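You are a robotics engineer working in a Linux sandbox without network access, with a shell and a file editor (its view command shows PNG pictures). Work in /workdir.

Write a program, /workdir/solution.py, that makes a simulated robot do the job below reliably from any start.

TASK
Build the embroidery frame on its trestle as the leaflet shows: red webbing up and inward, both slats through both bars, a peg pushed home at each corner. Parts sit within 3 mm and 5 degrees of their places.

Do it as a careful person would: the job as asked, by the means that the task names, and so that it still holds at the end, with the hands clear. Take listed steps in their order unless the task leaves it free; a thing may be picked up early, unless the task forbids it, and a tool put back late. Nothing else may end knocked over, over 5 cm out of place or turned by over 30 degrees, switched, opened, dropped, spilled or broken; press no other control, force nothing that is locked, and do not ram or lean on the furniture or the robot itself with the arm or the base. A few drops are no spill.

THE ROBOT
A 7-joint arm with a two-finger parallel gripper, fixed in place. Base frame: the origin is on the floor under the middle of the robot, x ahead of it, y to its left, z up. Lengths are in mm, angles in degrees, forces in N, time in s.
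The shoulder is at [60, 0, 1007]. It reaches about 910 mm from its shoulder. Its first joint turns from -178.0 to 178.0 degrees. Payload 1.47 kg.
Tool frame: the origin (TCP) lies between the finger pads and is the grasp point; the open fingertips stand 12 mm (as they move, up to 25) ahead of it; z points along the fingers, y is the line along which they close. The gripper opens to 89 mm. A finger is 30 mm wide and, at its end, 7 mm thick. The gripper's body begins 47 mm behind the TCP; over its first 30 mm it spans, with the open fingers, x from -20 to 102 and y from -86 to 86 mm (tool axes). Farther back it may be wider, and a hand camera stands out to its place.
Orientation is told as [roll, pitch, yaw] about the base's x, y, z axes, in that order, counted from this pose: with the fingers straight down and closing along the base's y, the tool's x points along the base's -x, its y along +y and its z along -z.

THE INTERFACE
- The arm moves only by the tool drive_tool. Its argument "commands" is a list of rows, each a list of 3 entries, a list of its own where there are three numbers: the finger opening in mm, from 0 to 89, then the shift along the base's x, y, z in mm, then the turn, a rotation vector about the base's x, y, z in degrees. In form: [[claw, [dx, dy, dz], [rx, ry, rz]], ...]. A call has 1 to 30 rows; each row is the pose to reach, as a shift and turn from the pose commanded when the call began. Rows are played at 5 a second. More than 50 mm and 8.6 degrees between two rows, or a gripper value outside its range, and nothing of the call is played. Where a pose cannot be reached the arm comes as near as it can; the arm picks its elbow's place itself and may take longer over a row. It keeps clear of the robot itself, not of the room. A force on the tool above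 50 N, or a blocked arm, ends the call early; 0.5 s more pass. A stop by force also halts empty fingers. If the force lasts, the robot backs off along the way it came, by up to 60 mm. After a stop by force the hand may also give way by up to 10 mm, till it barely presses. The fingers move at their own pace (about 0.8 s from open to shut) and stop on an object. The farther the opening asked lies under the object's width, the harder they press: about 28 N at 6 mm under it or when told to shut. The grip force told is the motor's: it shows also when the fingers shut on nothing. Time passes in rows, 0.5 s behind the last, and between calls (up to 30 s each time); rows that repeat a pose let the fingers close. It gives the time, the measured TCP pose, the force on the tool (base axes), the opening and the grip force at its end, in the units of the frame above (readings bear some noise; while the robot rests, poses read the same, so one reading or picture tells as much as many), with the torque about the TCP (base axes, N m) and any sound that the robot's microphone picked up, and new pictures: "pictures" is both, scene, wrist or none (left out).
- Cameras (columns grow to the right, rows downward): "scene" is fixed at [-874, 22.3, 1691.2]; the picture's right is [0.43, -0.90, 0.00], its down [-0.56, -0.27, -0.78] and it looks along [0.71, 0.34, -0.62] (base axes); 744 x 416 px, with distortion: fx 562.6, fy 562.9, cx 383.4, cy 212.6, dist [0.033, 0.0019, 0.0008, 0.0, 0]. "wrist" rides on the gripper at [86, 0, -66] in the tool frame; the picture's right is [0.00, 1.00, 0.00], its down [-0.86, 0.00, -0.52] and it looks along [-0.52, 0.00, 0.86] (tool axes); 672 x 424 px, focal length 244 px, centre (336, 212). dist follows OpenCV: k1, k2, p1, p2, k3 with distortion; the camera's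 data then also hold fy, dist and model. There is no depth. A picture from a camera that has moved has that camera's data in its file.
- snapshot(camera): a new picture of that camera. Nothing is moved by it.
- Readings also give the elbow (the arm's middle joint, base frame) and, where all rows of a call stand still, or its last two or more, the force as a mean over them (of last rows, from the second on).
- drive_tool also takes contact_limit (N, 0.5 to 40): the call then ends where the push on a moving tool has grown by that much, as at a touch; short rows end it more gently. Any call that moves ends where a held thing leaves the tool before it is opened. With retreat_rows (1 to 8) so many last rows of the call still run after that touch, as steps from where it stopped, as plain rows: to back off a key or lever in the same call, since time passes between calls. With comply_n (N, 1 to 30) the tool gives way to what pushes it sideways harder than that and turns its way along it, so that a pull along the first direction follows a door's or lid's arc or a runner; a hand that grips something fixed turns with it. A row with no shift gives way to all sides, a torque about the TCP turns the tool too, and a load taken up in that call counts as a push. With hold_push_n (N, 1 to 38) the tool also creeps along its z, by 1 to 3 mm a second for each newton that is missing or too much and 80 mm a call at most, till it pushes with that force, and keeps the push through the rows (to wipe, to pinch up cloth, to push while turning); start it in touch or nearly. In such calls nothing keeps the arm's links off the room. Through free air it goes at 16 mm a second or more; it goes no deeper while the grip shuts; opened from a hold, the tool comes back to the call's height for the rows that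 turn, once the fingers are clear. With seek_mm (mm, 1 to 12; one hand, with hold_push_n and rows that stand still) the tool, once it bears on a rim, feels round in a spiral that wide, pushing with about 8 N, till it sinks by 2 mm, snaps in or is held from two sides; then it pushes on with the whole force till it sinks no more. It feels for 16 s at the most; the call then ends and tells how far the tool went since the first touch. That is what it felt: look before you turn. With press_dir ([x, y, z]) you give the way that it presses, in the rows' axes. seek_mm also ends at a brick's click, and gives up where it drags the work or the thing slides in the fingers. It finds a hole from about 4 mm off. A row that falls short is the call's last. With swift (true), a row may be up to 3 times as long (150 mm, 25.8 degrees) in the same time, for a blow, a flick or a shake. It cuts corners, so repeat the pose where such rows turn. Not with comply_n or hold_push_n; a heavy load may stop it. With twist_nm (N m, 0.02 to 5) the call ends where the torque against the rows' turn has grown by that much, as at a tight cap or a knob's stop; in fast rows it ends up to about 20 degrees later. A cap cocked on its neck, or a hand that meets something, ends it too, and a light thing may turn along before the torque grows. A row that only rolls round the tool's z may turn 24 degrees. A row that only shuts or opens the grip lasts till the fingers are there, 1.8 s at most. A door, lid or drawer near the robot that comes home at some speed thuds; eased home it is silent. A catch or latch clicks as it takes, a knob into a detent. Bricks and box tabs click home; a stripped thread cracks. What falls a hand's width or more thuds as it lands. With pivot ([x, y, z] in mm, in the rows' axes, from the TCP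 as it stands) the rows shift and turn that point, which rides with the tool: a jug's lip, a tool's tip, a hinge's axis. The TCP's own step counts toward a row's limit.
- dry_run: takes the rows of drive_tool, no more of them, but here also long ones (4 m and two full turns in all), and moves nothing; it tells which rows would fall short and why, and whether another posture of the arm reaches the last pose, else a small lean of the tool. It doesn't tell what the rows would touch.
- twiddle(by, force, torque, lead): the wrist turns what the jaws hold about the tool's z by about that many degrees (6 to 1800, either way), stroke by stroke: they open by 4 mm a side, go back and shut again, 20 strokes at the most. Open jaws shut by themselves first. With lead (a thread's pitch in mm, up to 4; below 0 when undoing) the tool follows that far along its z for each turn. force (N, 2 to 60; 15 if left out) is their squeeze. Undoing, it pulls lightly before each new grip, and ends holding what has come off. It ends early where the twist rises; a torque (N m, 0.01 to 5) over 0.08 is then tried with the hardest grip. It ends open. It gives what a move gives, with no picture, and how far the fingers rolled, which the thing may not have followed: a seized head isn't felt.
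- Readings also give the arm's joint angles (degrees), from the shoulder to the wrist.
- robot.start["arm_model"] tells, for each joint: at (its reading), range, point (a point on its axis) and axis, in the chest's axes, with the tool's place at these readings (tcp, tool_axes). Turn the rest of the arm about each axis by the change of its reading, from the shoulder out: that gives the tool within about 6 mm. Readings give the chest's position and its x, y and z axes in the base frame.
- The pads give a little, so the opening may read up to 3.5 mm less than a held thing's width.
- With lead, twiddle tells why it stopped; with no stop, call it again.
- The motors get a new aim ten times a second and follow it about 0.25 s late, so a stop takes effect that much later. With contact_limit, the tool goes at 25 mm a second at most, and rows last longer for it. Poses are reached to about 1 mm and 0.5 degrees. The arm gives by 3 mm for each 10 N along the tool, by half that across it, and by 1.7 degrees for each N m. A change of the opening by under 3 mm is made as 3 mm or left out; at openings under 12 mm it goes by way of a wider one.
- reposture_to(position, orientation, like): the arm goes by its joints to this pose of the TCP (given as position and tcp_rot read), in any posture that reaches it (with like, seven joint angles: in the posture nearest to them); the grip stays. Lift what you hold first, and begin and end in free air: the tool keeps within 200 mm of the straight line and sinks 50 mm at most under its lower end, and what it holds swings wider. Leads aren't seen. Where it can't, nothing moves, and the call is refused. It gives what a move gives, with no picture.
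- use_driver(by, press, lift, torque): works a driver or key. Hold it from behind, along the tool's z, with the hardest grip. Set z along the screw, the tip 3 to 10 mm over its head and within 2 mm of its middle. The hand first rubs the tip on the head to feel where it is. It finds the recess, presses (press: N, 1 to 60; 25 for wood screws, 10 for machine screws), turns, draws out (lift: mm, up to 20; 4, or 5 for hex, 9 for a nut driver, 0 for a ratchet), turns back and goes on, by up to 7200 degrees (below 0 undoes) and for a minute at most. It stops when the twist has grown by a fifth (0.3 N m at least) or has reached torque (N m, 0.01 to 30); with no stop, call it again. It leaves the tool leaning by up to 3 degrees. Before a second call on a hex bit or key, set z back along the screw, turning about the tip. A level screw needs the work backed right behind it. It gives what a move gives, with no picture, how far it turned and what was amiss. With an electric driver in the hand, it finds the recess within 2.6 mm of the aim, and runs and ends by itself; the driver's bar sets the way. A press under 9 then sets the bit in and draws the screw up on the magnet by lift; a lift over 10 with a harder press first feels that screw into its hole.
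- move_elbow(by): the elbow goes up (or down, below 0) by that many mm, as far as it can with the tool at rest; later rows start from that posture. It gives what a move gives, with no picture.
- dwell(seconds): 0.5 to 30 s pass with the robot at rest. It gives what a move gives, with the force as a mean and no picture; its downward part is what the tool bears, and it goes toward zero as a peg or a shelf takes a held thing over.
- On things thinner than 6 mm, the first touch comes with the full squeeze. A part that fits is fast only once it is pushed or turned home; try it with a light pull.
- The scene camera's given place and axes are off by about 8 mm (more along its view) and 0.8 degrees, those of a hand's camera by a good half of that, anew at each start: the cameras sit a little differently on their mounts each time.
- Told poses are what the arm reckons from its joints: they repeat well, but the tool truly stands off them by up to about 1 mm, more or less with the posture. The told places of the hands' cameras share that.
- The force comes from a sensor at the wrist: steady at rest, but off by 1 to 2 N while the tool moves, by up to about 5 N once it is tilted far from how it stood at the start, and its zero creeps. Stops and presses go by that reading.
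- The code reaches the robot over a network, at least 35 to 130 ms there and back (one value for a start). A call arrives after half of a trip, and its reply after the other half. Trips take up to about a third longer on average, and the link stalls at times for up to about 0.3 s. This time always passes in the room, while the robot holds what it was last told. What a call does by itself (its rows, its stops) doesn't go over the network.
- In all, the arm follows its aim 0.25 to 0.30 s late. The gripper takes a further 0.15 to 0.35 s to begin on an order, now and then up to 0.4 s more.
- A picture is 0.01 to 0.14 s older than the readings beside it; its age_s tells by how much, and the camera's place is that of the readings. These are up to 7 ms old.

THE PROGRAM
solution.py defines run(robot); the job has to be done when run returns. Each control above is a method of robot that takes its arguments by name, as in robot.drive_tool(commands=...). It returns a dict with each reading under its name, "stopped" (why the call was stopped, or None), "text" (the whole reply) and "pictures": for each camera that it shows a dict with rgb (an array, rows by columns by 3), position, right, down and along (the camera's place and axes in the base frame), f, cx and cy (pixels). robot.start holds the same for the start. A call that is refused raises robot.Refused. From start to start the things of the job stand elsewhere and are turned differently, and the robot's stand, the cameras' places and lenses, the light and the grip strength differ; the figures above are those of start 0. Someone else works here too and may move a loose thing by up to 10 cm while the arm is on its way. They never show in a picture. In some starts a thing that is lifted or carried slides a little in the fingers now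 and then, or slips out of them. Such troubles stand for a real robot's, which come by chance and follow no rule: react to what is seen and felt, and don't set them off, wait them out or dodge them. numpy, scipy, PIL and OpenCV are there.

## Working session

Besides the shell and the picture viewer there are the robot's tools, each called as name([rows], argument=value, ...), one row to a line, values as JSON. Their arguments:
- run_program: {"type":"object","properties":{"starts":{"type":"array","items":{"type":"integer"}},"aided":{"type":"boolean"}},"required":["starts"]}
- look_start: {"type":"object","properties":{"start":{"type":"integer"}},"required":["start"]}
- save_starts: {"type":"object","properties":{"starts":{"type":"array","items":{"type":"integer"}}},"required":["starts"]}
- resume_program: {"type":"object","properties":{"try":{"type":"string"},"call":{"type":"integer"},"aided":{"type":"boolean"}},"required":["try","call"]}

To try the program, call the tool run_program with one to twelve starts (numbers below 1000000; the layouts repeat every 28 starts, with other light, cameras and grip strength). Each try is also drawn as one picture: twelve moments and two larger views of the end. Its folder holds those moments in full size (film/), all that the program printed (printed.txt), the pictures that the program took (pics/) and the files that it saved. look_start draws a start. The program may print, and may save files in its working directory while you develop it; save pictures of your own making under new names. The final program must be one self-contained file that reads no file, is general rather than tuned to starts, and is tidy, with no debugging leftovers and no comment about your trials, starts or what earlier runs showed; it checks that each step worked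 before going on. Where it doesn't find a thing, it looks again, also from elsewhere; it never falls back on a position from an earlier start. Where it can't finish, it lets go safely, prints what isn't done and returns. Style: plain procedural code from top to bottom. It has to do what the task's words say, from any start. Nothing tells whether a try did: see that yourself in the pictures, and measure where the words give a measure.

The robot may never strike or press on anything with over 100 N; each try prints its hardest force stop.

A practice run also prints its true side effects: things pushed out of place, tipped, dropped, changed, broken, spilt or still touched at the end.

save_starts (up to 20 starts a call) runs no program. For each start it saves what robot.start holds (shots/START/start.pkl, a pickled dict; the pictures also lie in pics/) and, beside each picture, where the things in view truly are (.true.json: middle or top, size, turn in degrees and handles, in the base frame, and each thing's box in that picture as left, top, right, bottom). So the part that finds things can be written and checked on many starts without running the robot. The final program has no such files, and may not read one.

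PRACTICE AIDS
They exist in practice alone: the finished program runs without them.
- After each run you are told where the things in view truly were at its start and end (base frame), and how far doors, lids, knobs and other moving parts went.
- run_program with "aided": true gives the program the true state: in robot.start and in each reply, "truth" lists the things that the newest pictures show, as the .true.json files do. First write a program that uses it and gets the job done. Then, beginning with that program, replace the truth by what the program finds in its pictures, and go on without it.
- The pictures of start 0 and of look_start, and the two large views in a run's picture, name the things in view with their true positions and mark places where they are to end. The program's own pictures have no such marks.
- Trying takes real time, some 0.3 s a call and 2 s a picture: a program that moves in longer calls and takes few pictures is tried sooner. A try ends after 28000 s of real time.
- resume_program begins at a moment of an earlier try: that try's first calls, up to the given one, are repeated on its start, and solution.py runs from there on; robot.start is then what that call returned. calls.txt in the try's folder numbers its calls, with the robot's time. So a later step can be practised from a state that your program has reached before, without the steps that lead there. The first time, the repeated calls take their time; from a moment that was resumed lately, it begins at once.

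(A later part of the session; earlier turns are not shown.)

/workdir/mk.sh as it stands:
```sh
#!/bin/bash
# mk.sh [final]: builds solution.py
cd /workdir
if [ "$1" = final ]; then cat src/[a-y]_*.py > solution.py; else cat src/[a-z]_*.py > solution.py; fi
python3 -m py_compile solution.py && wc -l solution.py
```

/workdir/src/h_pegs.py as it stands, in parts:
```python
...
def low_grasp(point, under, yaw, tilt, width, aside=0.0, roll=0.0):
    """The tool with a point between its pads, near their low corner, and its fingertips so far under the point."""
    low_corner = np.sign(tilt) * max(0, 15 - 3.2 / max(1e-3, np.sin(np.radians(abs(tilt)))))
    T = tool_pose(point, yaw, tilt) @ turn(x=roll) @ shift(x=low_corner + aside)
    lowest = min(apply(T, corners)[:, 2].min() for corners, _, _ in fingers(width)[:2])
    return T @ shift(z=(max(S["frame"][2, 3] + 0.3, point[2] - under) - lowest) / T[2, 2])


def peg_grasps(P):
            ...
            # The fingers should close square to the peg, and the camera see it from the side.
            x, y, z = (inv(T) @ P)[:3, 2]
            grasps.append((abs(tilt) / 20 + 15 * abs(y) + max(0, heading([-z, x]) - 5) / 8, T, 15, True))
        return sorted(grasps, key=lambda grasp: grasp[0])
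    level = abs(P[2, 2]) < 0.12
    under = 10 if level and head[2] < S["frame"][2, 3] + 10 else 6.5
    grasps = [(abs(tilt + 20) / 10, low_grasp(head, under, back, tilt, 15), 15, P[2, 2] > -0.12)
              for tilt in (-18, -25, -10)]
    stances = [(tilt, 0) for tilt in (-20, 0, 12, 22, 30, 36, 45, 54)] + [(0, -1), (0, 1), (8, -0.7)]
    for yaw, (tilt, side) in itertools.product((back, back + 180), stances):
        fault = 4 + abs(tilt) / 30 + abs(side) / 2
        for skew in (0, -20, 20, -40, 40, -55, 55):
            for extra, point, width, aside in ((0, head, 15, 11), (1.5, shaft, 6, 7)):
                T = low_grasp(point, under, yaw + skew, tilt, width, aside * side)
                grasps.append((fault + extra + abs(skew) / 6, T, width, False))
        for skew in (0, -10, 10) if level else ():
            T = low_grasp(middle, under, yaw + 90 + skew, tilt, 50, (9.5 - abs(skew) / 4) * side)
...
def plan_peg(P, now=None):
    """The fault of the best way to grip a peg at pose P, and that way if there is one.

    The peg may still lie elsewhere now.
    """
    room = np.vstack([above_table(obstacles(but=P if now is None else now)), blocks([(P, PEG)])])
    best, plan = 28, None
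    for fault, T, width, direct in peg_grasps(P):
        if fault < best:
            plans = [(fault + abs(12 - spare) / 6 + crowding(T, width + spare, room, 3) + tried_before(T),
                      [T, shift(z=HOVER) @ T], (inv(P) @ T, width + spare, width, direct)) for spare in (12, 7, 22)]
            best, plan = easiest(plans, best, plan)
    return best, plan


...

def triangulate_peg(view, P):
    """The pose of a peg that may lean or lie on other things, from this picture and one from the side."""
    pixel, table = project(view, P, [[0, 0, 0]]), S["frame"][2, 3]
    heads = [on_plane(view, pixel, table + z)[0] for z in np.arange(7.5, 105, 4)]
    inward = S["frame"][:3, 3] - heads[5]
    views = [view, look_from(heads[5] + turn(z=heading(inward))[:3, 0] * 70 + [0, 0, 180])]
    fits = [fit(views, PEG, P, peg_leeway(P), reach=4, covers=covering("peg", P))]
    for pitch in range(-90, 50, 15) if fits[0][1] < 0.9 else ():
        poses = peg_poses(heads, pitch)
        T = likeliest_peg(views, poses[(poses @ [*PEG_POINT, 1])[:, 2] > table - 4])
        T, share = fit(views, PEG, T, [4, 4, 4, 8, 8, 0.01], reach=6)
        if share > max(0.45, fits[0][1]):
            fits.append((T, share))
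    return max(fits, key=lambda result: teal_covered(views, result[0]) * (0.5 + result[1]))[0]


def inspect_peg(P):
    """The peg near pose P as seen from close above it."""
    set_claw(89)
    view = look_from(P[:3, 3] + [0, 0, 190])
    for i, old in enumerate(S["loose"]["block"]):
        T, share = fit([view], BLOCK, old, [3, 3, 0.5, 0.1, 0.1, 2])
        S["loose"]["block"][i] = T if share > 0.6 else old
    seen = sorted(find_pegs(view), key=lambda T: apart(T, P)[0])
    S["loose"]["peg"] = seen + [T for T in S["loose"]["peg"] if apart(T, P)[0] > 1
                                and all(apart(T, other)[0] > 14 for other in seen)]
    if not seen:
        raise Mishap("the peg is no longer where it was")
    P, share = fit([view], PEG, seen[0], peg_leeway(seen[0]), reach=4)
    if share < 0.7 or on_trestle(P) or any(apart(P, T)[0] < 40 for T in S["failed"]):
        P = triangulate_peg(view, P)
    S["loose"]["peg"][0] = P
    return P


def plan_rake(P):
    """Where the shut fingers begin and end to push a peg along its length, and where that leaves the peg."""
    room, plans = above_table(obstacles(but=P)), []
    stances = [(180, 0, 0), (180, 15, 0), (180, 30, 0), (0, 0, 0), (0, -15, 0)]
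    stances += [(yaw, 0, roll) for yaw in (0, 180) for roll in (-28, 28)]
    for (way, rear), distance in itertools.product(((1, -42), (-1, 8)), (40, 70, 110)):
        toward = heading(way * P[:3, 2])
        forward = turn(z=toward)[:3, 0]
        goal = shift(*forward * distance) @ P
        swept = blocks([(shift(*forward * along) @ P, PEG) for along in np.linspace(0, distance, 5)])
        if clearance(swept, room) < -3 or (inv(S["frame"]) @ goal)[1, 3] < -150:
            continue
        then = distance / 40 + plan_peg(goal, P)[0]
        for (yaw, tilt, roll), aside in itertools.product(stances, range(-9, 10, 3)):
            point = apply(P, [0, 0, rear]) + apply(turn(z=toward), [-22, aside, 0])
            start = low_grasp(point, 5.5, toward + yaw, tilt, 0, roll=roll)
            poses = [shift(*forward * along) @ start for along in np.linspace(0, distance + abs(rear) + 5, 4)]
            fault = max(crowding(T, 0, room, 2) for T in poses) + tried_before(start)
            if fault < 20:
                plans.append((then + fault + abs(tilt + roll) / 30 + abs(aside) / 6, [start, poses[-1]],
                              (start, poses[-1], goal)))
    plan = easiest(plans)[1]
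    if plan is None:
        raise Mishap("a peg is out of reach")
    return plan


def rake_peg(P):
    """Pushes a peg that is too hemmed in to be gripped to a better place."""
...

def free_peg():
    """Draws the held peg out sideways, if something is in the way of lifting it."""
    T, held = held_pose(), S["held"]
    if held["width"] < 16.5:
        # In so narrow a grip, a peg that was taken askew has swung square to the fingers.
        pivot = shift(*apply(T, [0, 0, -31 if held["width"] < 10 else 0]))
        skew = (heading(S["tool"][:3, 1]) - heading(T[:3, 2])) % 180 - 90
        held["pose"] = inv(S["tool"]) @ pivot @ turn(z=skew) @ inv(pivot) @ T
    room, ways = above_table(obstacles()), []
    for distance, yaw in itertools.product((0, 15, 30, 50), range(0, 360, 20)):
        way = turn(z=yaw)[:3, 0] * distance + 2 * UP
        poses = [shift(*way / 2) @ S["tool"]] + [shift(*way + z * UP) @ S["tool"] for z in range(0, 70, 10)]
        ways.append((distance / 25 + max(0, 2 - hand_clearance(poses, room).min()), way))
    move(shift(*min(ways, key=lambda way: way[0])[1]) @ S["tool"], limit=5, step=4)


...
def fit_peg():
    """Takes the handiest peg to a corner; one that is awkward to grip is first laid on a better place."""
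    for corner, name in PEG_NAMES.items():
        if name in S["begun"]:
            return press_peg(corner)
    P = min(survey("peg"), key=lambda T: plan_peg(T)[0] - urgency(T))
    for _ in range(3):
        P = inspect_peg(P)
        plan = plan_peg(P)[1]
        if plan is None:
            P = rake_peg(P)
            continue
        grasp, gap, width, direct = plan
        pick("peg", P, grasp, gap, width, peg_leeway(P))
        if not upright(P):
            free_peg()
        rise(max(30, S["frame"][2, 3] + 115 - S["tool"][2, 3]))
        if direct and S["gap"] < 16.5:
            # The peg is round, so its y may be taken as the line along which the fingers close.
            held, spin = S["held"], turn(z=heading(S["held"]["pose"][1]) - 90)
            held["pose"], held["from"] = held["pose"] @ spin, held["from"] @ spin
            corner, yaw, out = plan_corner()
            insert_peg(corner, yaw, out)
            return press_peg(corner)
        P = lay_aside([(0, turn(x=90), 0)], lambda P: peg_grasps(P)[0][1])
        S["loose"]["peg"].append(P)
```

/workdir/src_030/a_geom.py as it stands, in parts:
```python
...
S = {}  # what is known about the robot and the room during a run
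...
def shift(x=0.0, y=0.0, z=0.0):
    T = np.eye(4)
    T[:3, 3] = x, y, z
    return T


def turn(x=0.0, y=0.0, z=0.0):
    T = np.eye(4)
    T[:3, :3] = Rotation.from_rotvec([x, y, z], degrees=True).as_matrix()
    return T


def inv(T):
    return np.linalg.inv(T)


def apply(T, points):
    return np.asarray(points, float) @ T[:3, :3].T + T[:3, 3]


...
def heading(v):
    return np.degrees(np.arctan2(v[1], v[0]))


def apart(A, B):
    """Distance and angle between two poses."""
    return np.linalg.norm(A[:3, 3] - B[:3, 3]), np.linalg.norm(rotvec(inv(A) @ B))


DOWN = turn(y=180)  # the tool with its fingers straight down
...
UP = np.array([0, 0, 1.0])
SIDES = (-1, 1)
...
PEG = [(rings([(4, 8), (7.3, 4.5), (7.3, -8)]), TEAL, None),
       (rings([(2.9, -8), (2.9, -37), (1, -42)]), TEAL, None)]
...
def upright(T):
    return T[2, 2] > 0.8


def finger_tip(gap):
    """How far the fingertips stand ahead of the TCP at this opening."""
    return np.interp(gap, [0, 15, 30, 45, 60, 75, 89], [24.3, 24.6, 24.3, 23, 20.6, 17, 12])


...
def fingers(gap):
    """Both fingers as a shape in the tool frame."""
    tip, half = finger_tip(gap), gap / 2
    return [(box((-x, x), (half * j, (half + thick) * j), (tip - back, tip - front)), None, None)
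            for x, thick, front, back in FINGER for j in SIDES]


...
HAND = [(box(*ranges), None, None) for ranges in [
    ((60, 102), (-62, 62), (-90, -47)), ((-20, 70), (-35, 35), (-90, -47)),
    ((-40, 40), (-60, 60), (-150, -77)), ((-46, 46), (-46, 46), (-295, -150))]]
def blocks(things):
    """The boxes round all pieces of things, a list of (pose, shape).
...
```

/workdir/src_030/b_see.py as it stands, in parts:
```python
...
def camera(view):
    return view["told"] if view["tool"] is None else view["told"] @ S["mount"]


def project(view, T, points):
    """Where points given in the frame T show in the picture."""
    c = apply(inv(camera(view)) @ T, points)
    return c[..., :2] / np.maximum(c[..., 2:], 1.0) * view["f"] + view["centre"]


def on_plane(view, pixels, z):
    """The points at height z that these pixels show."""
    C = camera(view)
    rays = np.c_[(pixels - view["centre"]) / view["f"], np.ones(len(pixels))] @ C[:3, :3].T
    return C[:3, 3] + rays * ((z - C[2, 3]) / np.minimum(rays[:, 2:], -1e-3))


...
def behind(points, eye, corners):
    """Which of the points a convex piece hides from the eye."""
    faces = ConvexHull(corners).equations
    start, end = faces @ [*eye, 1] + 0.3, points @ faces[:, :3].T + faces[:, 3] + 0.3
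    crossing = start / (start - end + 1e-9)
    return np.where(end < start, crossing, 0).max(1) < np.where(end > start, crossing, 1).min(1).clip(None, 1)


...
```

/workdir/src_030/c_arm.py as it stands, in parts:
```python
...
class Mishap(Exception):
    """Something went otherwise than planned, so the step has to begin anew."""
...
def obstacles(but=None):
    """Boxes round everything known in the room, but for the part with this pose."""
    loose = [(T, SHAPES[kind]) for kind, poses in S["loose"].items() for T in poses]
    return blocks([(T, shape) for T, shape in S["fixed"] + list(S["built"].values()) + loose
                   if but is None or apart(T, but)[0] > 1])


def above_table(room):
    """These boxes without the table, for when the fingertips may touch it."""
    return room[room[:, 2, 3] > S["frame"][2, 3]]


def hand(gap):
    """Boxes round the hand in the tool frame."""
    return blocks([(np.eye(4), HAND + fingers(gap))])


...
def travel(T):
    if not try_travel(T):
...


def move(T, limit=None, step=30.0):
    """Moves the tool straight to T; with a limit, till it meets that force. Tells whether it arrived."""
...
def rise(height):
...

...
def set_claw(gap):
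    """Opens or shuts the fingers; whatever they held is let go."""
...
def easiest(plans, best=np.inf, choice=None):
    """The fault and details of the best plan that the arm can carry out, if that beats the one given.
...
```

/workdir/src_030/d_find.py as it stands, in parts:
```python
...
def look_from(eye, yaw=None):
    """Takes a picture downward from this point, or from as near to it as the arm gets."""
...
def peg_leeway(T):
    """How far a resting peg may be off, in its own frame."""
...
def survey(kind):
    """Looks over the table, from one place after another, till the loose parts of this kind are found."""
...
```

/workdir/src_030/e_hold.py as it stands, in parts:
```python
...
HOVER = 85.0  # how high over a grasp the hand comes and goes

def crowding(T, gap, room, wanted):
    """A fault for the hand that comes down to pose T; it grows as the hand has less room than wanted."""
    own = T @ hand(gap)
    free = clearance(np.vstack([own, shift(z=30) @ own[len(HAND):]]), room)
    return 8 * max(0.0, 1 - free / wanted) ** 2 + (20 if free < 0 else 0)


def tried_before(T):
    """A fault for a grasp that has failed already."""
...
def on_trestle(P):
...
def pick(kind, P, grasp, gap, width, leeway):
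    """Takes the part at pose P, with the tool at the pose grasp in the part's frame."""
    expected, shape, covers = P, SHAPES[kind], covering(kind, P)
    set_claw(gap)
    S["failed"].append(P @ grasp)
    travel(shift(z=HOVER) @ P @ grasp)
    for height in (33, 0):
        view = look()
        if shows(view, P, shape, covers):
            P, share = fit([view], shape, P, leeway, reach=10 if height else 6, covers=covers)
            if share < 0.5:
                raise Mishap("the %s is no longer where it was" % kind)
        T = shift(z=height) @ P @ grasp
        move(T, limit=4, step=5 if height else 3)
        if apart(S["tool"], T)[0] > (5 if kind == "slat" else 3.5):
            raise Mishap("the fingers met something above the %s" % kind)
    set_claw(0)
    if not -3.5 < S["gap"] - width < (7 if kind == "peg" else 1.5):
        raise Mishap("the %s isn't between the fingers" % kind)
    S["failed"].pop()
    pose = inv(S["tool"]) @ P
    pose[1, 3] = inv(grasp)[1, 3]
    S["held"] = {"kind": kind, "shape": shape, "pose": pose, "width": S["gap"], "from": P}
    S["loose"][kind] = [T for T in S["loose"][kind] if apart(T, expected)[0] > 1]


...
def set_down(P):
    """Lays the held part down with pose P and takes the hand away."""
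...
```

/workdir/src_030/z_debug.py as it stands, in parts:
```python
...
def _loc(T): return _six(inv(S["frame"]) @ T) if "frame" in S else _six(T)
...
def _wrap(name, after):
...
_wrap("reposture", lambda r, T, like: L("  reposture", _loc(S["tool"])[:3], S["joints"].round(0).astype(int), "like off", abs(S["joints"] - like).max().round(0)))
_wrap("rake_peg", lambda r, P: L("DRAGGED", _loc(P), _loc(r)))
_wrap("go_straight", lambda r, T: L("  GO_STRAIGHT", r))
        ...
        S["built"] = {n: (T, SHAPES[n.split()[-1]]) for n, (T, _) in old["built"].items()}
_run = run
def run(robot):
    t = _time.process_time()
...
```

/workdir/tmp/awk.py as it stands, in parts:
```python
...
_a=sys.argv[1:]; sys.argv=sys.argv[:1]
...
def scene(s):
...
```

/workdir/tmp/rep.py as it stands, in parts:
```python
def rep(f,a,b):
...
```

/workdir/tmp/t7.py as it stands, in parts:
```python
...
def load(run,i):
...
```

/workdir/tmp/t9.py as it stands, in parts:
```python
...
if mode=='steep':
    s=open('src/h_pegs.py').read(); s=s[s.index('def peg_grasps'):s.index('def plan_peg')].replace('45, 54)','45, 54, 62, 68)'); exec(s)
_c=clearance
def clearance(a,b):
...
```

View /workdir/tmp/a.png

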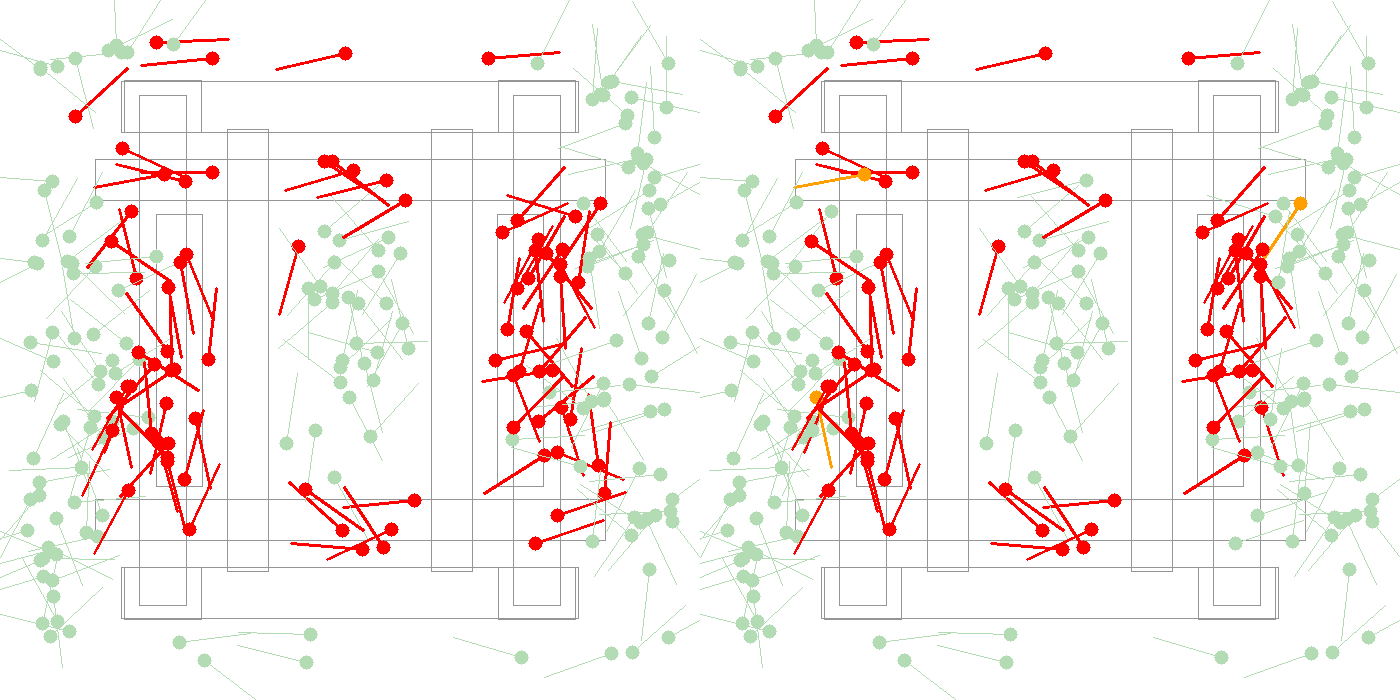

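```bash
cd /workdir && cp -r src src_031
sed -n 135,269p src/b_see.py; grep -n "crowding\|HOVER" src/f_bars.py src/g_slats.py
```

```text
    face, k = np.nonzero(lit[:, None] & ~lit[hull.neighbors])
    if not len(face):
        return np.zeros((2, 0, 3))
    starts = corners[hull.simplices[face, (k + 1) % 3]]
    sides = corners[hull.simplices[face, (k + 2) % 3]] - starts
    lengths = np.linalg.norm(sides, axis=1)
    ends = np.cumsum(lengths)
    count = int(np.clip(ends[-1] / 2.5, 24, 260))
    at = (np.arange(count) + 0.5) * ends[-1] / count
    i = np.searchsorted(ends, at)
    directions = sides[i] / lengths[i, None]
    return starts[i] + directions * (lengths[i] - ends[i] + at)[:, None], directions


def behind(points, eye, corners):
    """Which of the points a convex piece hides from the eye."""
    faces = ConvexHull(corners).equations
    start, end = faces @ [*eye, 1] + 0.3, points @ faces[:, :3].T + faces[:, 3] + 0.3
    crossing = start / (start - end + 1e-9)
    return np.where(end < start, crossing, 0).max(1) < np.where(end > start, crossing, 1).min(1).clip(None, 1)


def outline(view, T, shape, mask):
    """Points on a shape's visible outline, with their pixels, outward normals, keys, sizes and pieces."""
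    to_camera = inv(camera(view)) @ T
    eye = inv(to_camera)[:3, 3]
    rows = [np.zeros((0, 12))]
    for piece, (corners, key, facing) in enumerate(shape):
        ray = eye - corners.mean(0)
        if facing is not None and ray @ facing < 0.3 * np.linalg.norm(ray):
            continue
        points, directions = rim(corners if facing is None else np.vstack([corners, corners - 0.01 * facing]), eye)
        ahead = apply(to_camera, points)[:, 2] > 30
        if not ahead.any():
            continue
        points, directions = points[ahead], directions[ahead]
        pixels = project(view, T, points)
        along = project(view, T, points + 0.1 * directions) - pixels
        normals = along[:, ::-1] * [1, -1] / (np.linalg.norm(along, axis=1, keepdims=True) + 1e-9)
        inward = project(view, T, points + 0.01 * (corners.mean(0) - points)) - pixels
        normals *= -np.sign((normals * inward).sum(1))[:, None]
        blocked, keep = mask.copy(), np.ones(len(points), bool)
        for other, _, other_facing in shape:
            if other is not corners and facing is None and other_facing is None:
                if key is RED:
                    keep &= ~behind(points, eye, other)
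                else:
                    paint(blocked, view, T, other)
        if key is TEAL:  # a peg may stand in a hole, or lean on something
            for P, solid in [(P, BLOCK) for P in S["loose"]["block"]] + list(S["built"].values()):
                if solid is not PEG:
                    keep &= ~behind(points, eye, apply(inv(T) @ P, solid[0][0]))
        keep &= sample(blocked, (pixels + normals)[None], 1)[0] == 0
        size = 99 if facing is None else np.ptp(pixels, axis=0).min() / 2
        rows.append(np.c_[points, pixels, normals, np.tile([*key, size, piece], (len(points), 1))][keep])
    rows = np.vstack(rows)
    return rows[:, :3], rows[:, 3:5], rows[:, 5:7], rows[:, 7:10], rows[:, 10], rows[:, 11]


def shows(view, T, shape, covers):
    """Whether enough of a shape's outline can show in the picture to measure its pose."""
    return len(outline(view, T, shape, hidden(view, covers))[0]) > 16


def edges(view, pixels, normals, keys, reach):
    """How far along each normal the picture's edge lies, and how strong it is."""
    steps = np.arange(-reach - 1.5, reach + 1.6, 0.5)
    line = pixels[:, None] + normals[:, None] * steps[:, None]
    across = (normals[:, ::-1] * [1, -1])[:, None]
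    rgb = sum(sample(view["rgb"], line + across * t) for t in (-1, 0, 1)) / 3
    profile = (rgb * keys[:, None]).sum(2) / (0.25 + 0.75 * rgb.mean((1, 2)))[:, None]
    slope = profile[:, :-4] + profile[:, 1:-3] - profile[:, 3:-1] - profile[:, 4:]
    steps = steps[2:-2]
    peak = (slope[:, 1:-1] >= slope[:, :-2]) & (slope[:, 1:-1] > slope[:, 2:])
    i = (slope[:, 1:-1] * peak * np.exp(-(steps[1:-1] / reach) ** 2)).argmax(1)
    n = np.arange(len(i))
    a, b, c = slope[n, i], slope[n, i + 1], slope[n, i + 2]
    return steps[i + 1] + 0.25 * (c - a) / np.maximum(2 * b - a - c, 1e-6), b * peak[n, i] / 2


def fit(views, shape, T, leeway, reach=6, covers=(), calibrate=False):
    """Moves a shape from the pose T until its outline lies on the pictures' edges.

    leeway tells how far it may plausibly be off, in its own frame: three shifts
    and three turns. With calibrate, the camera's mount is fitted as well. Gives
    the pose and the share of the visible outline that was matched, with small
    pieces counting as much as large ones.
    """
    prior = np.r_[leeway, [10, 10, 10, 1, 1, 1] if calibrate else [1e-4] * 6, 0.3] ** -2.0
    moved, share = np.zeros(13), 0.0
    masks = [hidden(view, covers) for view in views]
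    for width in [w for w in (16, 16, 10, 10, 6, 6, 4, 4, 3, 2, 2, 2) if w <= reach]:
        J, offset, strength, piece = [np.zeros((0, 13))], [], [], []
        for view, mask in zip(views, masks):
            points, pixels, normals, keys, size, pieces = outline(view, T, shape, mask)
            use = size > 0.6 * width
            if not use.any():
                continue
            points, pixels, normals = points[use], pixels[use], normals[use]
            d, s = edges(view, pixels, normals, keys[use], width)
            to_camera = inv(camera(view)) @ T
            c = apply(to_camera, points)
            g = np.c_[normals, -(normals * c[:, :2]).sum(1) / c[:, 2]] * view["f"] / c[:, 2:]
            h = g @ to_camera[:3, :3]
            J.append(np.c_[h, np.radians(np.cross(points, h)), -g, -np.radians(np.cross(c, g)), d * 0 + 1])
            offset += list(d - moved[12])
            strength += list(s)
            piece += list(pieces[use])
        J, offset, strength, piece = np.vstack(J), np.array(offset), np.array(strength), np.array(piece, int)
        if len(J) < 12:
            return T, 0.0
        step = np.zeros(13)
        for scale in np.array([1, 0.5, 0.3, 0.2, 0.2]) * width:
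            weight = np.clip((strength - 0.04) / 0.15, 0, 1) / (1 + ((offset - J @ step) / scale) ** 2) ** 2
            step = np.linalg.solve(J.T @ (J * weight[:, None]) + np.diag(prior),
                                   J.T @ (weight * offset) - prior * moved)
        moved += step
        T = T @ shift(*step[:3]) @ turn(*step[3:6])
        if calibrate:
            S["mount"] = S["mount"] @ shift(*step[6:9]) @ turn(*step[9:12])
        share = np.average((abs(offset - J @ step) < 1.2) & (strength > 0.05),
                           weights=1 / np.maximum(np.bincount(piece)[piece], 24))
    return T, share


def best_fit(views, shape, poses, leeway, enough=0.85, **options):
    """The fit from the first of these poses, unless it is poor and another does clearly better."""
    best = fit(views, shape, poses[0], leeway, **options)
    needed = best[1] + 0.08
    for T in poses[1:]:
        if best[1] < enough:
            result = fit(views, shape, T, leeway, **options)
            if result[1] > needed:
                best, needed = result, result[1]
    return best
src/f_bars.py:28:            fault = (crowding(P @ grasp, width + spare, room, 3) + tried_before(P @ grasp) - urgency(P)
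src/f_bars.py:30:            hover = shift(z=HOVER) @ P @ grasp
src/f_bars.py:35:                plans.append((fault + blocked + apart(P, goal)[1] / 180 + crowding(goal @ grasp, 54, room, 4),
src/g_slats.py:31:            fault = (crowding(P @ grasp, 34, room, 2) + tried_before(P @ grasp) - urgency(P)
src/g_slats.py:33:            hover = shift(z=HOVER) @ P @ grasp
src/g_slats.py:36:                plans.append((fault + crowding(start @ grasp, 24, room, 8) + 1.5 * (way < 0),
```

```bash
cd /workdir && grep -n "tilt" src/f_bars.py src/g_slats.py | cut -c1-150 | head; cat > tmp/e1.py <<'E'
exec(open('/workdir/tmp/rep.py').read())
# (b) approach along the fingers
rep('e_hold.py','''def crowding(T, gap, room, wanted):
    """A fault for the hand that comes down to pose T; it grows as the hand has less room than wanted."""
    own = T @ hand(gap)
    free = clearance(np.vstack([own, shift(z=30) @ own[len(HAND):]]), room)
''','''def short_of(T, distance):
    """The tool so far short of pose T on its way down; a slanting hand goes the last stretch along its fingers."""
    along = min(distance, 33) if T[2, 2] > -0.75 else 0
    return shift(z=distance - along) @ T @ shift(z=-along)


def crowding(T, gap, room, wanted):
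    """A fault for the hand that comes to pose T; it grows as the hand has less room than wanted."""
    own = hand(gap)
    free = clearance(np.vstack([T @ own, short_of(T, 30) @ own[len(HAND):]]), room)
''')
rep('e_hold.py','travel(shift(z=HOVER) @ P @ grasp)','travel(short_of(P @ grasp, HOVER))')
rep('e_hold.py','T = shift(z=height) @ P @ grasp','T = short_of(P @ grasp, height)')
rep('h_pegs.py','[T, shift(z=HOVER) @ T], (inv(P)','[T, short_of(T, HOVER)], (inv(P)')
rep('h_pegs.py','36, 45, 54)]','36, 45, 54, 62)]')
# (a) eyes
rep('h_pegs.py','''def triangulate_peg(view, P):
    """The pose of a peg that may lean or lie on other things, from this picture and one from the side."""
    pixel, table = project(view, P, [[0, 0, 0]]), S["frame"][2, 3]
    heads = [on_plane(view, pixel, table + z)[0] for z in np.arange(7.5, 105, 4)]
    inward = S["frame"][:3, 3] - heads[5]
    views = [view, look_from(heads[5] + turn(z=heading(inward))[:3, 0] * 70 + [0, 0, 180])]
''','''def eyes_on(P):
    """Places for the camera over a peg: the less of it the frame hides and the steeper the view, the earlier."""
    spots, inward = apply(P, np.outer([5, 0, -5, -20, -35], UP)), heading(S["frame"][:3, 3] - P[:3, 3])
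    pieces = [apply(T, corners) for T, shape in [S["fixed"][2], *S["built"].values()]
              for corners, _, facing in shape if facing is None]
    eyes = [P[:3, 3] + apply(turn(z=inward + yaw), [out, 0, 190 + out / 8])
            for out, count in ((0, 1), (70, 6), (170, 12)) for yaw in np.arange(count) * 360 / count]
    return sorted(eyes, key=lambda eye: np.any([behind(spots, eye, piece) for piece in pieces], axis=0).sum()
                  + tried_before(shift(*eye)))


def triangulate_peg(view, P):
    """The pose of a peg that may lean or lie on other things, from this picture and one from another side."""
    pixel, table = project(view, P, [[0, 0, 0]]), S["frame"][2, 3]
    heads = [on_plane(view, pixel, table + z)[0] for z in np.arange(7.5, 105, 4)]
    views = [view, look_from(next(eye for eye in eyes_on(P) if apart(shift(*eye), camera(view))[0] > 55))]
''')
rep('h_pegs.py','''    """The peg near pose P as seen from close above it."""
    set_claw(89)
    view = look_from(P[:3, 3] + [0, 0, 190])
''','''    """The peg near pose P as seen from close by."""
    set_claw(89)
    eye = eyes_on(P)[0]
    view = look_from(eye)
''')
rep('h_pegs.py','''    if not seen:
        raise Mishap("the peg is no longer where it was")
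''','''    if not seen:
        S["failed"].append(shift(*eye))
        raise Mishap("the peg is no longer where it was")
''')
# (c) sweep
s=open('src/h_pegs.py').read()
a=s.index('def plan_rake'); b=s.index('def free_peg')
new='''def rakes(P, room):
    """Plans to push a peg along its length with the shut fingers."""
    stances = [(180, 0, 0), (180, 15, 0), (180, 30, 0), (0, 0, 0), (0, -15, 0)]
    stances += [(yaw, 0, roll) for yaw in (0, 180) for roll in (-28, 28)]
    plans = []
    for (way, rear), distance in itertools.product(((1, -42), (-1, 8)), (40, 70, 110)):
        toward = heading(way * P[:3, 2])
        forward = turn(z=toward)[:3, 0]
        goal = shift(*forward * distance) @ P
        swept = blocks([(shift(*forward * along) @ P, PEG) for along in np.linspace(0, distance, 5)])
        if clearance(swept, room) < -3 or (inv(S["frame"]) @ goal)[1, 3] < -150:
            continue
        then = distance / 40 + plan_peg(goal, P)[0]
        for (yaw, tilt, roll), aside in itertools.product(stances, range(-9, 10, 3)):
            point = apply(P, [0, 0, rear]) + apply(turn(z=toward), [-22, aside, 0])
            start = low_grasp(point, 5.5, toward + yaw, tilt, 0, roll=roll)
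            poses = [shift(*forward * along) @ start for along in np.linspace(0, distance + abs(rear) + 5, 4)]
            fault = max(crowding(T, 0, room, 2) for T in poses) + tried_before(start)
            if fault < 20:
                plans.append((then + fault + abs(tilt + roll) / 30 + abs(aside) / 6, [start, poses[-1]],
                              (0, start, poses[-1], goal)))
    return plans


def sweeps(P, room):
    """Plans to push a peg out from under a bar, with one finger of the open hand reaching in over the rail."""
    (x, y, _), plans = apply(inv(S["frame"]) @ P, [0, 0, -4]), []
    side = np.sign(x)
    for finger, slant, aside, reach in itertools.product(SIDES, (50, 46), (0, -9, 9, -18, 18), (121, 117, 112)):
        tip = turn(y=-slant * side) @ turn(z=90 * finger) @ DOWN @ shift(0, 44.5 * finger * side, -finger_tip(89))
        start, end = (S["frame"] @ shift(along * side, y + aside, z) @ tip for along, z in ((68, 21), (reach, 11.5)))
        if 72 < abs(x) < reach + 2 and min(clearance(T @ hand(89), room) for T in np.linspace(start, end, 6)) > 0.5:
            goal = shift(*S["frame"][:3, 0] * (side * (reach + 8) - x)) @ P
            plans.append((15 + (121 - reach) / 2 + abs(aside) / 6 + tried_before(start), [start, end],
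                          (89, start, end, goal)))
    return plans


def push_peg(P):
    """Pushes a peg that is too hemmed in to be gripped to a better place, and gives its pose there."""
    room = above_table(obstacles(but=P))
    plan = easiest(rakes(P, room) + sweeps(P, room))[1]
    if plan is None:
        raise Mishap("a peg is out of reach")
    gap, start, end, goal = plan
    S["failed"].append(start)
    set_claw(gap)
    travel(shift(z=HOVER) @ start)
    move(start, limit=4, step=3)
    if apart(S["tool"], start)[0] > 3.5:
        raise Mishap("the fingers met something beside the peg")
    move(end, limit=5, step=3)
    move(start, step=10)
    rise(130)
    S["loose"]["peg"] = [goal if T is P else T for T in S["loose"]["peg"]]
    return goal


'''
open('src/h_pegs.py','w').write(s[:a]+new+s[b:])
rep('h_pegs.py','P = rake_peg(P)','P = push_peg(P)')
rep('z_debug.py','_wrap("rake_peg"','_wrap("push_peg"')
E
python3 tmp/e1.py && ./mk.sh && cat > tmp/t11.py <<'E'
import sys
sys.argv=sys.argv[:1]
exec(open('/workdir/tmp/awk.py').read().split("if _a[:1]==['map']")[0])
for lay in (16,0,5):
  scene(lay); o=[]
  for side in SIDES:
    for y in (-115,-95,-75,-60,0,60,75,100):
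        P=S['frame']@shift(105*side,y,7.5)@turn(x=90); room=above_table(obstacles(but=P))
        pl=sweeps(P,room); f,p=easiest(pl)
        o.append('%d/%d: %d %.1f'%(side,y,len(pl),f)+(' r%.0f'%(inv(S['frame'])@p[3])[0,3] if p else ''))
  print(lay,' | '.join(o))
E
python3 tmp/t11.py
```

```text
src/f_bars.py:25:        for along, yaw, tilt, spare in itertools.product((0, -25, 25, -50, 50), (90, -90), (0, -15, 15), (17, 8)):
src/f_bars.py:26:            grasp = (turn(y=roll) @ tool_pose((middle, along, BAR_HALF), yaw, tilt)
src/f_bars.py:27:                     @ shift(z=11 + abs(tilt) / 5 - finger_tip(width)))
src/f_bars.py:29:                     + abs(along) / 25 + abs(tilt) / 15 + (17 - spare) / 12)
src/g_slats.py:13:def slat_grasp(along, tilt=0, depth=7.5):
src/g_slats.py:15:    T = tool_pose((along, 0, 0), 180, tilt) @ shift(x=15 * np.sign(tilt) * min(1, abs(tilt) / 25))
src/g_slats.py:29:        for along, tilt, depth in itertools.product((-10, 10, 30, -40, -70), (0, 10, 20, -10, -20), (7.5, 3.2)):
src/g_slats.py:30:            grasp = slat_grasp(along, tilt, depth)
src/g_slats.py:32:                     + abs(along + 10) / 15 + abs(tilt) / 7 + (7.5 - depth) / 2)
1798 solution.py
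16 -1/-115: 0 inf | -1/-95: 0 inf | -1/-75: 0 inf | -1/-60: 0 inf | -1/0: 0 inf | -1/60: 0 inf | -1/75: 0 inf | -1/100: 0 inf | 1/-115: 0 inf | 1/-95: 0 inf | 1/-75: 0 inf | 1/-60: 0 inf | 1/0: 0 inf | 1/60: 0 inf | 1/75: 0 inf | 1/100: 0 inf
0 -1/-115: 0 inf | -1/-95: 0 inf | -1/-75: 0 inf | -1/-60: 0 inf | -1/0: 0 inf | -1/60: 0 inf | -1/75: 0 inf | -1/100: 0 inf | 1/-115: 0 inf | 1/-95: 0 inf | 1/-75: 0 inf | 1/-60: 0 inf | 1/0: 0 inf | 1/60: 0 inf | 1/75: 0 inf | 1/100: 0 inf
5 -1/-115: 0 inf | -1/-95: 0 inf | -1/-75: 0 inf | -1/-60: 0 inf | -1/0: 0 inf | -1/60: 0 inf | -1/75: 0 inf | -1/100: 0 inf | 1/-115: 0 inf | 1/-95: 0 inf | 1/-75: 0 inf | 1/-60: 0 inf | 1/0: 0 inf | 1/60: 0 inf | 1/75: 0 inf | 1/100: 0 inf
```

```bash
cd /workdir && python3 - <<'E'
exec(open('/workdir/tmp/rep.py').read())
rep('h_pegs.py','shift(0, 44.5 * finger * side,','shift(0, -44.5 * finger * side,')
E
python3 tmp/t11.py
```

```text
16 -1/-115: 0 inf | -1/-95: 0 inf | -1/-75: 16 18.9 r-125 | -1/-60: 24 17.4 r-125 | -1/0: 4 20.3 r-125 | -1/60: 20 17.3 r-125 | -1/75: 8 20.3 r-125 | -1/100: 0 inf | 1/-115: 0 inf | 1/-95: 0 inf | 1/-75: 16 18.7 r125 | 1/-60: 24 17.2 r125 | 1/0: 4 20.2 r125 | 1/60: 20 17.2 r125 | 1/75: 8 20.2 r125 | 1/100: 0 inf
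0 -1/-115: 0 inf | -1/-95: 0 inf | -1/-75: 16 18.9 r-125 | -1/-60: 24 17.3 r-125 | -1/0: 4 20.3 r-125 | -1/60: 20 17.3 r-125 | -1/75: 8 20.3 r-125 | -1/100: 0 inf | 1/-115: 0 inf | 1/-95: 0 inf | 1/-75: 16 18.8 r125 | 1/-60: 24 17.3 r125 | 1/0: 4 20.2 r125 | 1/60: 20 17.2 r125 | 1/75: 8 20.2 r125 | 1/100: 0 inf
5 -1/-115: 0 inf | -1/-95: 0 inf | -1/-75: 16 18.9 r-125 | -1/-60: 24 17.4 r-125 | -1/0: 4 20.3 r-125 | -1/60: 20 17.3 r-125 | -1/75: 8 20.3 r-125 | -1/100: 0 inf | 1/-115: 0 inf | 1/-95: 0 inf | 1/-75: 16 18.7 r125 | 1/-60: 24 17.2 r125 | 1/0: 4 20.2 r125 | 1/60: 20 17.2 r125 | 1/75: 8 20.2 r125 | 1/100: 0 inf
```

```bash
cd /workdir && cat > tmp/t12.py <<'E'
import sys
sys.argv=sys.argv[:1]
exec(open('/workdir/tmp/awk.py').read().split("if _a[:1]==['map']")[0])
scene(16); room=above_table(obstacles()); side=finger=1; H=hand(89)
for slant in (54,52,50,48,46):
  for reach,z in ((68,21),(121,11.5),(117,11.5),(121,10),(124,9)):
    tip = turn(y=-slant * side) @ turn(z=90 * finger) @ DOWN @ shift(0, -44.5 * finger * side, -finger_tip(89))
    T=S['frame']@shift(reach,0,z)@tip
    C=np.array([[clearance((T@H)[i:i+1],room[j:j+1]) for j in range(len(room))] for i in range(len(H))])
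    o=np.argsort(C.ravel())[:3]
    print(slant,reach,z,[(int(k//len(room)),apply(inv(S['frame']),room[k%len(room),:3,3]).round(0).tolist(),round(C.ravel()[k],1)) for k in o])
E
python3 tmp/t12.py | sed 's/np.float64//g'
```

```text
54 68 21 [(0, [0.0, -100.0, 48.0], (-10.0)), (5, [60.0, 0.0, 6.0], (2.9)), (7, [60.0, 0.0, 6.0], (8.0))]
54 121 11.5 [(0, [0.0, -100.0, 48.0], (-14.0)), (15, [60.0, 0.0, 6.0], (-3.3)), (0, [101.0, 0.0, 62.0], (1.2))]
54 117 11.5 [(0, [0.0, -100.0, 48.0], (-14.0)), (15, [60.0, 0.0, 6.0], (-3.1)), (13, [60.0, 0.0, 6.0], (2.5))]
54 121 10 [(0, [0.0, -100.0, 48.0], (-14.0)), (15, [60.0, 0.0, 6.0], (-4.8)), (0, [101.0, 0.0, 62.0], (0.3))]
54 124 9 [(0, [0.0, -100.0, 48.0], (-14.0)), (15, [60.0, 0.0, 6.0], (-5.8)), (0, [101.0, 0.0, 62.0], (-2.7))]
52 68 21 [(0, [0.0, -100.0, 48.0], (-8.0)), (5, [60.0, 0.0, 6.0], (3.1)), (7, [60.0, 0.0, 6.0], (8.5))]
52 121 11.5 [(0, [0.0, -100.0, 48.0], (-14.0)), (15, [60.0, 0.0, 6.0], (-1.0)), (1, [101.0, 0.0, 62.0], (0.5))]
52 117 11.5 [(0, [0.0, -100.0, 48.0], (-14.0)), (15, [60.0, 0.0, 6.0], (-1.0)), (1, [101.0, 0.0, 62.0], (3.7))]
52 121 10 [(0, [0.0, -100.0, 48.0], (-14.0)), (15, [60.0, 0.0, 6.0], (-2.5)), (1, [101.0, 0.0, 62.0], (-0.4))]
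52 124 9 [(0, [0.0, -100.0, 48.0], (-14.0)), (15, [60.0, 0.0, 6.0], (-3.5)), (1, [101.0, 0.0, 62.0], (-3.4))]
50 68 21 [(0, [0.0, -100.0, 48.0], (-6.0)), (5, [60.0, 0.0, 6.0], (3.3)), (7, [60.0, 0.0, 6.0], (9.1))]
50 121 11.5 [(0, [0.0, -100.0, 48.0], (-14.0)), (0, [101.0, 0.0, 62.0], (-0.1)), (1, [101.0, 0.0, 62.0], (-0.1))]
50 117 11.5 [(0, [0.0, -100.0, 48.0], (-14.0)), (15, [60.0, 0.0, 6.0], (1.4)), (0, [101.0, 0.0, 62.0], (2.9))]
50 121 10 [(0, [0.0, -100.0, 48.0], (-14.0)), (0, [101.0, 0.0, 62.0], (-1.1)), (1, [101.0, 0.0, 62.0], (-1.1))]
50 124 9 [(0, [0.0, -100.0, 48.0], (-14.0)), (0, [101.0, 0.0, 62.0], (-4.1)), (1, [101.0, 0.0, 62.0], (-4.1))]
48 68 21 [(0, [0.0, -100.0, 48.0], (-4.0)), (5, [60.0, 0.0, 6.0], (3.4)), (7, [60.0, 0.0, 6.0], (9.6))]
48 121 11.5 [(0, [0.0, -100.0, 48.0], (-13.5)), (1, [101.0, 0.0, 62.0], (-0.7)), (0, [101.0, 0.0, 62.0], (-0.7))]
48 117 11.5 [(0, [0.0, -100.0, 48.0], (-13.5)), (1, [101.0, 0.0, 62.0], (2.2)), (0, [101.0, 0.0, 62.0], (2.2))]
48 121 10 [(0, [0.0, -100.0, 48.0], (-14.0)), (1, [101.0, 0.0, 62.0], (-1.7)), (0, [101.0, 0.0, 62.0], (-1.7))]
48 124 9 [(0, [0.0, -100.0, 48.0], (-14.0)), (1, [101.0, 0.0, 62.0], (-4.6)), (0, [101.0, 0.0, 62.0], (-4.6))]
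46 68 21 [(0, [0.0, -100.0, 48.0], (-2.1)), (5, [60.0, 0.0, 6.0], (3.6)), (7, [60.0, 0.0, 6.0], (10.1))]
46 121 11.5 [(0, [0.0, -100.0, 48.0], (-11.6)), (1, [101.0, 0.0, 62.0], (-1.2)), (0, [101.0, 0.0, 62.0], (-1.2))]
46 117 11.5 [(0, [0.0, -100.0, 48.0], (-11.6)), (9, [110.0, 0.0, 48.0], (1.6)), (1, [101.0, 0.0, 62.0], (1.6))]
46 121 10 [(0, [0.0, -100.0, 48.0], (-13.1)), (1, [101.0, 0.0, 62.0], (-2.3)), (0, [101.0, 0.0, 62.0], (-2.3))]
46 124 9 [(0, [0.0, -100.0, 48.0], (-14.0)), (1, [101.0, 0.0, 62.0], (-5.1)), (0, [101.0, 0.0, 62.0], (-5.1))]
```

```bash
cd /workdir && python3 - <<'E'
exec(open('/workdir/tmp/rep.py').read())
s=open('src/h_pegs.py').read()
a=s.index('def sweeps'); b=s.index('def push_peg')
new='''def sweeps(P, room):
    """Plans to push a peg out from under a bar, with one finger of the open hand reaching in over the rail."""
    (x, y, _), plans = apply(inv(S["frame"]) @ P, [0, 0, -4]), []
    side, own = np.sign(x), hand(89)
    for finger, swing, aside, reach in itertools.product(SIDES, (0, -12, 12), (0, -8, 8, -15, 15), (120, 116, 112)):
        tip = turn(z=swing) @ turn(y=-50 * side) @ turn(z=90 * finger * side) @ DOWN
        start, end = (S["frame"] @ shift(along * side, y + aside, z) @ tip @ shift(0, -44.5 * finger, -finger_tip(89))
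                      for along, z in ((68, 21), (reach, 11.5)))
        if 72 < abs(x) < reach + 2 and min(clearance(T @ own, room) for T in np.linspace(start, end, 6)) > 0.5:
            fault = 15 + (120 - reach) / 2 + abs(aside) / 6 + abs(swing) / 12 + tried_before(start)
            goal = shift(*S["frame"][:3, 0] * (side * (reach + 8) - x)) @ P
            plans.append((fault, [start, end], (89, start, end, goal)))
    return plans


'''
open('src/h_pegs.py','w').write(s[:a]+new+s[b:])
rep('z_debug.py','_run = run\n','''_pre = _json.load(open("/workdir/tmp/pre.json")).get(_os.getcwd().split("start")[-1], [])
def _prestep(r):
    while _pre:
        P = min([T for T in survey("peg") if not on_trestle(T) and not upright(T)], key=lambda T: plan_peg(T)[0])
        P = inspect_peg(P); grasp, gap, width, _ = plan_peg(P)[1]
        x, y, yaw = _pre.pop(0)
        pick("peg", P, grasp, gap, width, peg_leeway(P)); rise(100)
        goal = turn(z=heading(S["frame"][:3, 0]) + yaw - heading(-P[:3, 2])) @ P
        goal[:3, 3] = apply(S["frame"], [x, y, 7.6]); set_down(goal); L("PRESET", _loc(goal))
if not _os.path.exists("/workdir/tmp/resume.txt"): _wrap("find_trestle", _prestep)
_run = run
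''')
E
python3 tmp/t11.py | head -1; python3 - <<'E'
import pickle,numpy as np
L=pickle.load(open('/workdir/tmp/layouts.pkl','rb'))
print([(s,sum(T[2,2]<.5 for T in L[s]['loose']['peg']),round(np.degrees(np.arctan2(L[s]['frame'][1,0],L[s]['frame'][0,0])))) for s in range(20)])
E
```

```text
16 -1/-115: 0 inf | -1/-95: 0 inf | -1/-75: 13 16.8 r-128 | -1/-60: 21 15.4 r-128 | -1/0: 8 17.9 r-128 | -1/60: 17 15.3 r-128 | -1/75: 7 17.8 r-128 | -1/100: 0 inf | 1/-115: 0 inf | 1/-95: 0 inf | 1/-75: 13 16.6 r128 | 1/-60: 21 15.2 r128 | 1/0: 8 17.7 r128 | 1/60: 17 15.2 r128 | 1/75: 7 17.7 r128 | 1/100: 0 inf
[(0, np.int64(4), 0), (1, np.int64(4), 0), (2, np.int64(4), -45), (3, np.int64(4), 0), (4, np.int64(4), -45), (5, np.int64(3), -45), (6, np.int64(3), -45), (7, np.int64(3), 0), (8, np.int64(4), -45), (9, np.int64(3), -45), (10, np.int64(4), 0), (11, np.int64(4), 0), (12, np.int64(4), 0), (13, np.int64(3), 0), (14, np.int64(4), 0), (15, np.int64(4), -45), (16, np.int64(3), -45), (17, np.int64(4), -45), (18, np.int64(2), -45), (19, np.int64(4), -45)]
```

```bash
cd /workdir && echo '{"60": [[141,-107,205],[105,40,90],[-100,-30,250]], "59": [[90,-20,10],[117,60,160],[-112,10,90]]}' > tmp/pre.json && ./mk.sh
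```

```text
1809 solution.py
```

run_program(starts=[60,59], aided=true)

```text
start 60: the program ran to its end; ended at 737 s after 366 calls; force stops 0; side effects: none; picture: runs/032_start60/film.png
truly, at the start (base frame, mm): frame bar middle [551.0, 337.0, 755.0], turned -56.0 degrees; frame slat middle [162.0, 636.0, 755.0], turned 62.0 degrees; frame bar middle [584.0, 245.0, 755.0], turned -45.0 degrees; frame slat middle [219.0, 606.0, 755.0], turned 62.0 degrees; corner peg middle [699.0, 50.0, 747.0], turned 53.0 degrees; corner peg middle [593.0, 185.0, 747.0], turned 135.0 degrees; corner peg middle [707.0, 170.0, 747.0], turned 119.0 degrees; corner peg middle [762.0, 306.0, 747.0], turned -153.0 degrees
truly, at the end (base frame, mm): frame bar middle [453.0, 375.0, 789.0], turned 135.0 degrees; frame slat middle [449.0, 521.0, 787.0], turned 135.0 degrees; frame bar middle [305.0, 525.0, 789.0], turned -45.0 degrees; frame slat middle [308.0, 379.0, 787.0], turned 135.0 degrees; corner peg middle [490.0, 419.0, 747.0], turned -45.0 degrees; corner peg middle [386.0, 280.0, 748.0], turned 72.0 degrees; corner peg middle [707.0, 170.0, 747.0], turned 119.0 degrees; corner peg block middle [653.0, 172.0, 755.0], turned -41.0 degrees
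Trying again: a peg is out of reach
Trying again: a peg is out of reach
Trying again: a peg is out of reach
Trying again: a peg is out of reach
Trying again: a peg is out of reach
Trying again: a peg is out of reach
Trying again: a peg is out of reach
Trying again: a peg is out of reach
Trying again: a peg is out of reach
Trying again: a peg is out of reach
Trying again: a peg is out of reach
Trying again: a peg is out of reach
Not seen in place: near left peg, near right peg, far left peg, far right peg.
calls 367 looks 99 cpu 110 ['400', '429', '459', '490', '520', '551', '581', '611', '641', '671', '701', '731']

start 59: the program ran to its end; ended at 919 s after 472 calls; force stops 0; side effects: none; picture: runs/032_start59/film.png
truly, at the start (base frame, mm): frame bar middle [222.0, 584.0, 755.0], turned 3.0 degrees; frame slat middle [-251.0, 550.0, 755.0], turned 103.0 degrees; frame bar middle [286.0, 596.0, 755.0], turned 1.0 degrees; frame slat middle [-188.0, 564.0, 755.0], turned 103.0 degrees; corner peg middle [468.0, 582.0, 747.0], turned 110.0 degrees; corner peg middle [421.0, 532.0, 748.0], turned 172.0 degrees; corner peg middle [337.0, 651.0, 747.0], turned 177.0 degrees; corner peg middle [293.0, 800.0, 747.0], turned -2.0 degrees; corner peg block middle [380.0, 586.0, 755.0], turned 0.0 degrees
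truly, at the end (base frame, mm): frame bar middle [-106.0, 586.0, 789.0], turned 0.0 degrees; frame slat middle [0.0, 687.0, 787.0], turned 0.0 degrees; frame bar middle [105.0, 586.0, 789.0], turned 180.0 degrees; frame slat middle [0.0, 486.0, 787.0], turned -180.0 degrees; corner peg middle [108.0, 571.0, 748.0], turned -81.0 degrees; corner peg middle [115.0, 646.0, 747.0], turned -112.0 degrees; corner peg middle [110.0, 686.0, 793.0], turned -165.0 degrees; corner peg middle [-122.0, 638.0, 747.0], turned -23.0 degrees; corner peg block middle [380.0, 586.0, 755.0], turned 0.0 degrees; leaflet middle [-50.0, 885.0, 873.0], turned 9.0 degrees
Trying again: the fingers met something above the peg
Trying again: the peg is no longer where it was
Trying again: the peg is no longer where it was
Trying again: the peg is no longer where it was
Trying again: the peg is no longer where it was
Trying again: a peg is out of reach
Trying again: the peg is no longer where it was
Trying again: the peg is no longer where it was
Trying again: the peg is no longer where it was
Trying again: a peg is out of reach
Trying again: the peg is no longer where it was
Trying again: a peg is out of reach
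Not seen in place: near left peg, near right peg, far left peg.
calls 473 looks 117 cpu 133 ['600', '620', '639', '658', '676', '742', '801', '822', '840', '863', '886', '914']
```

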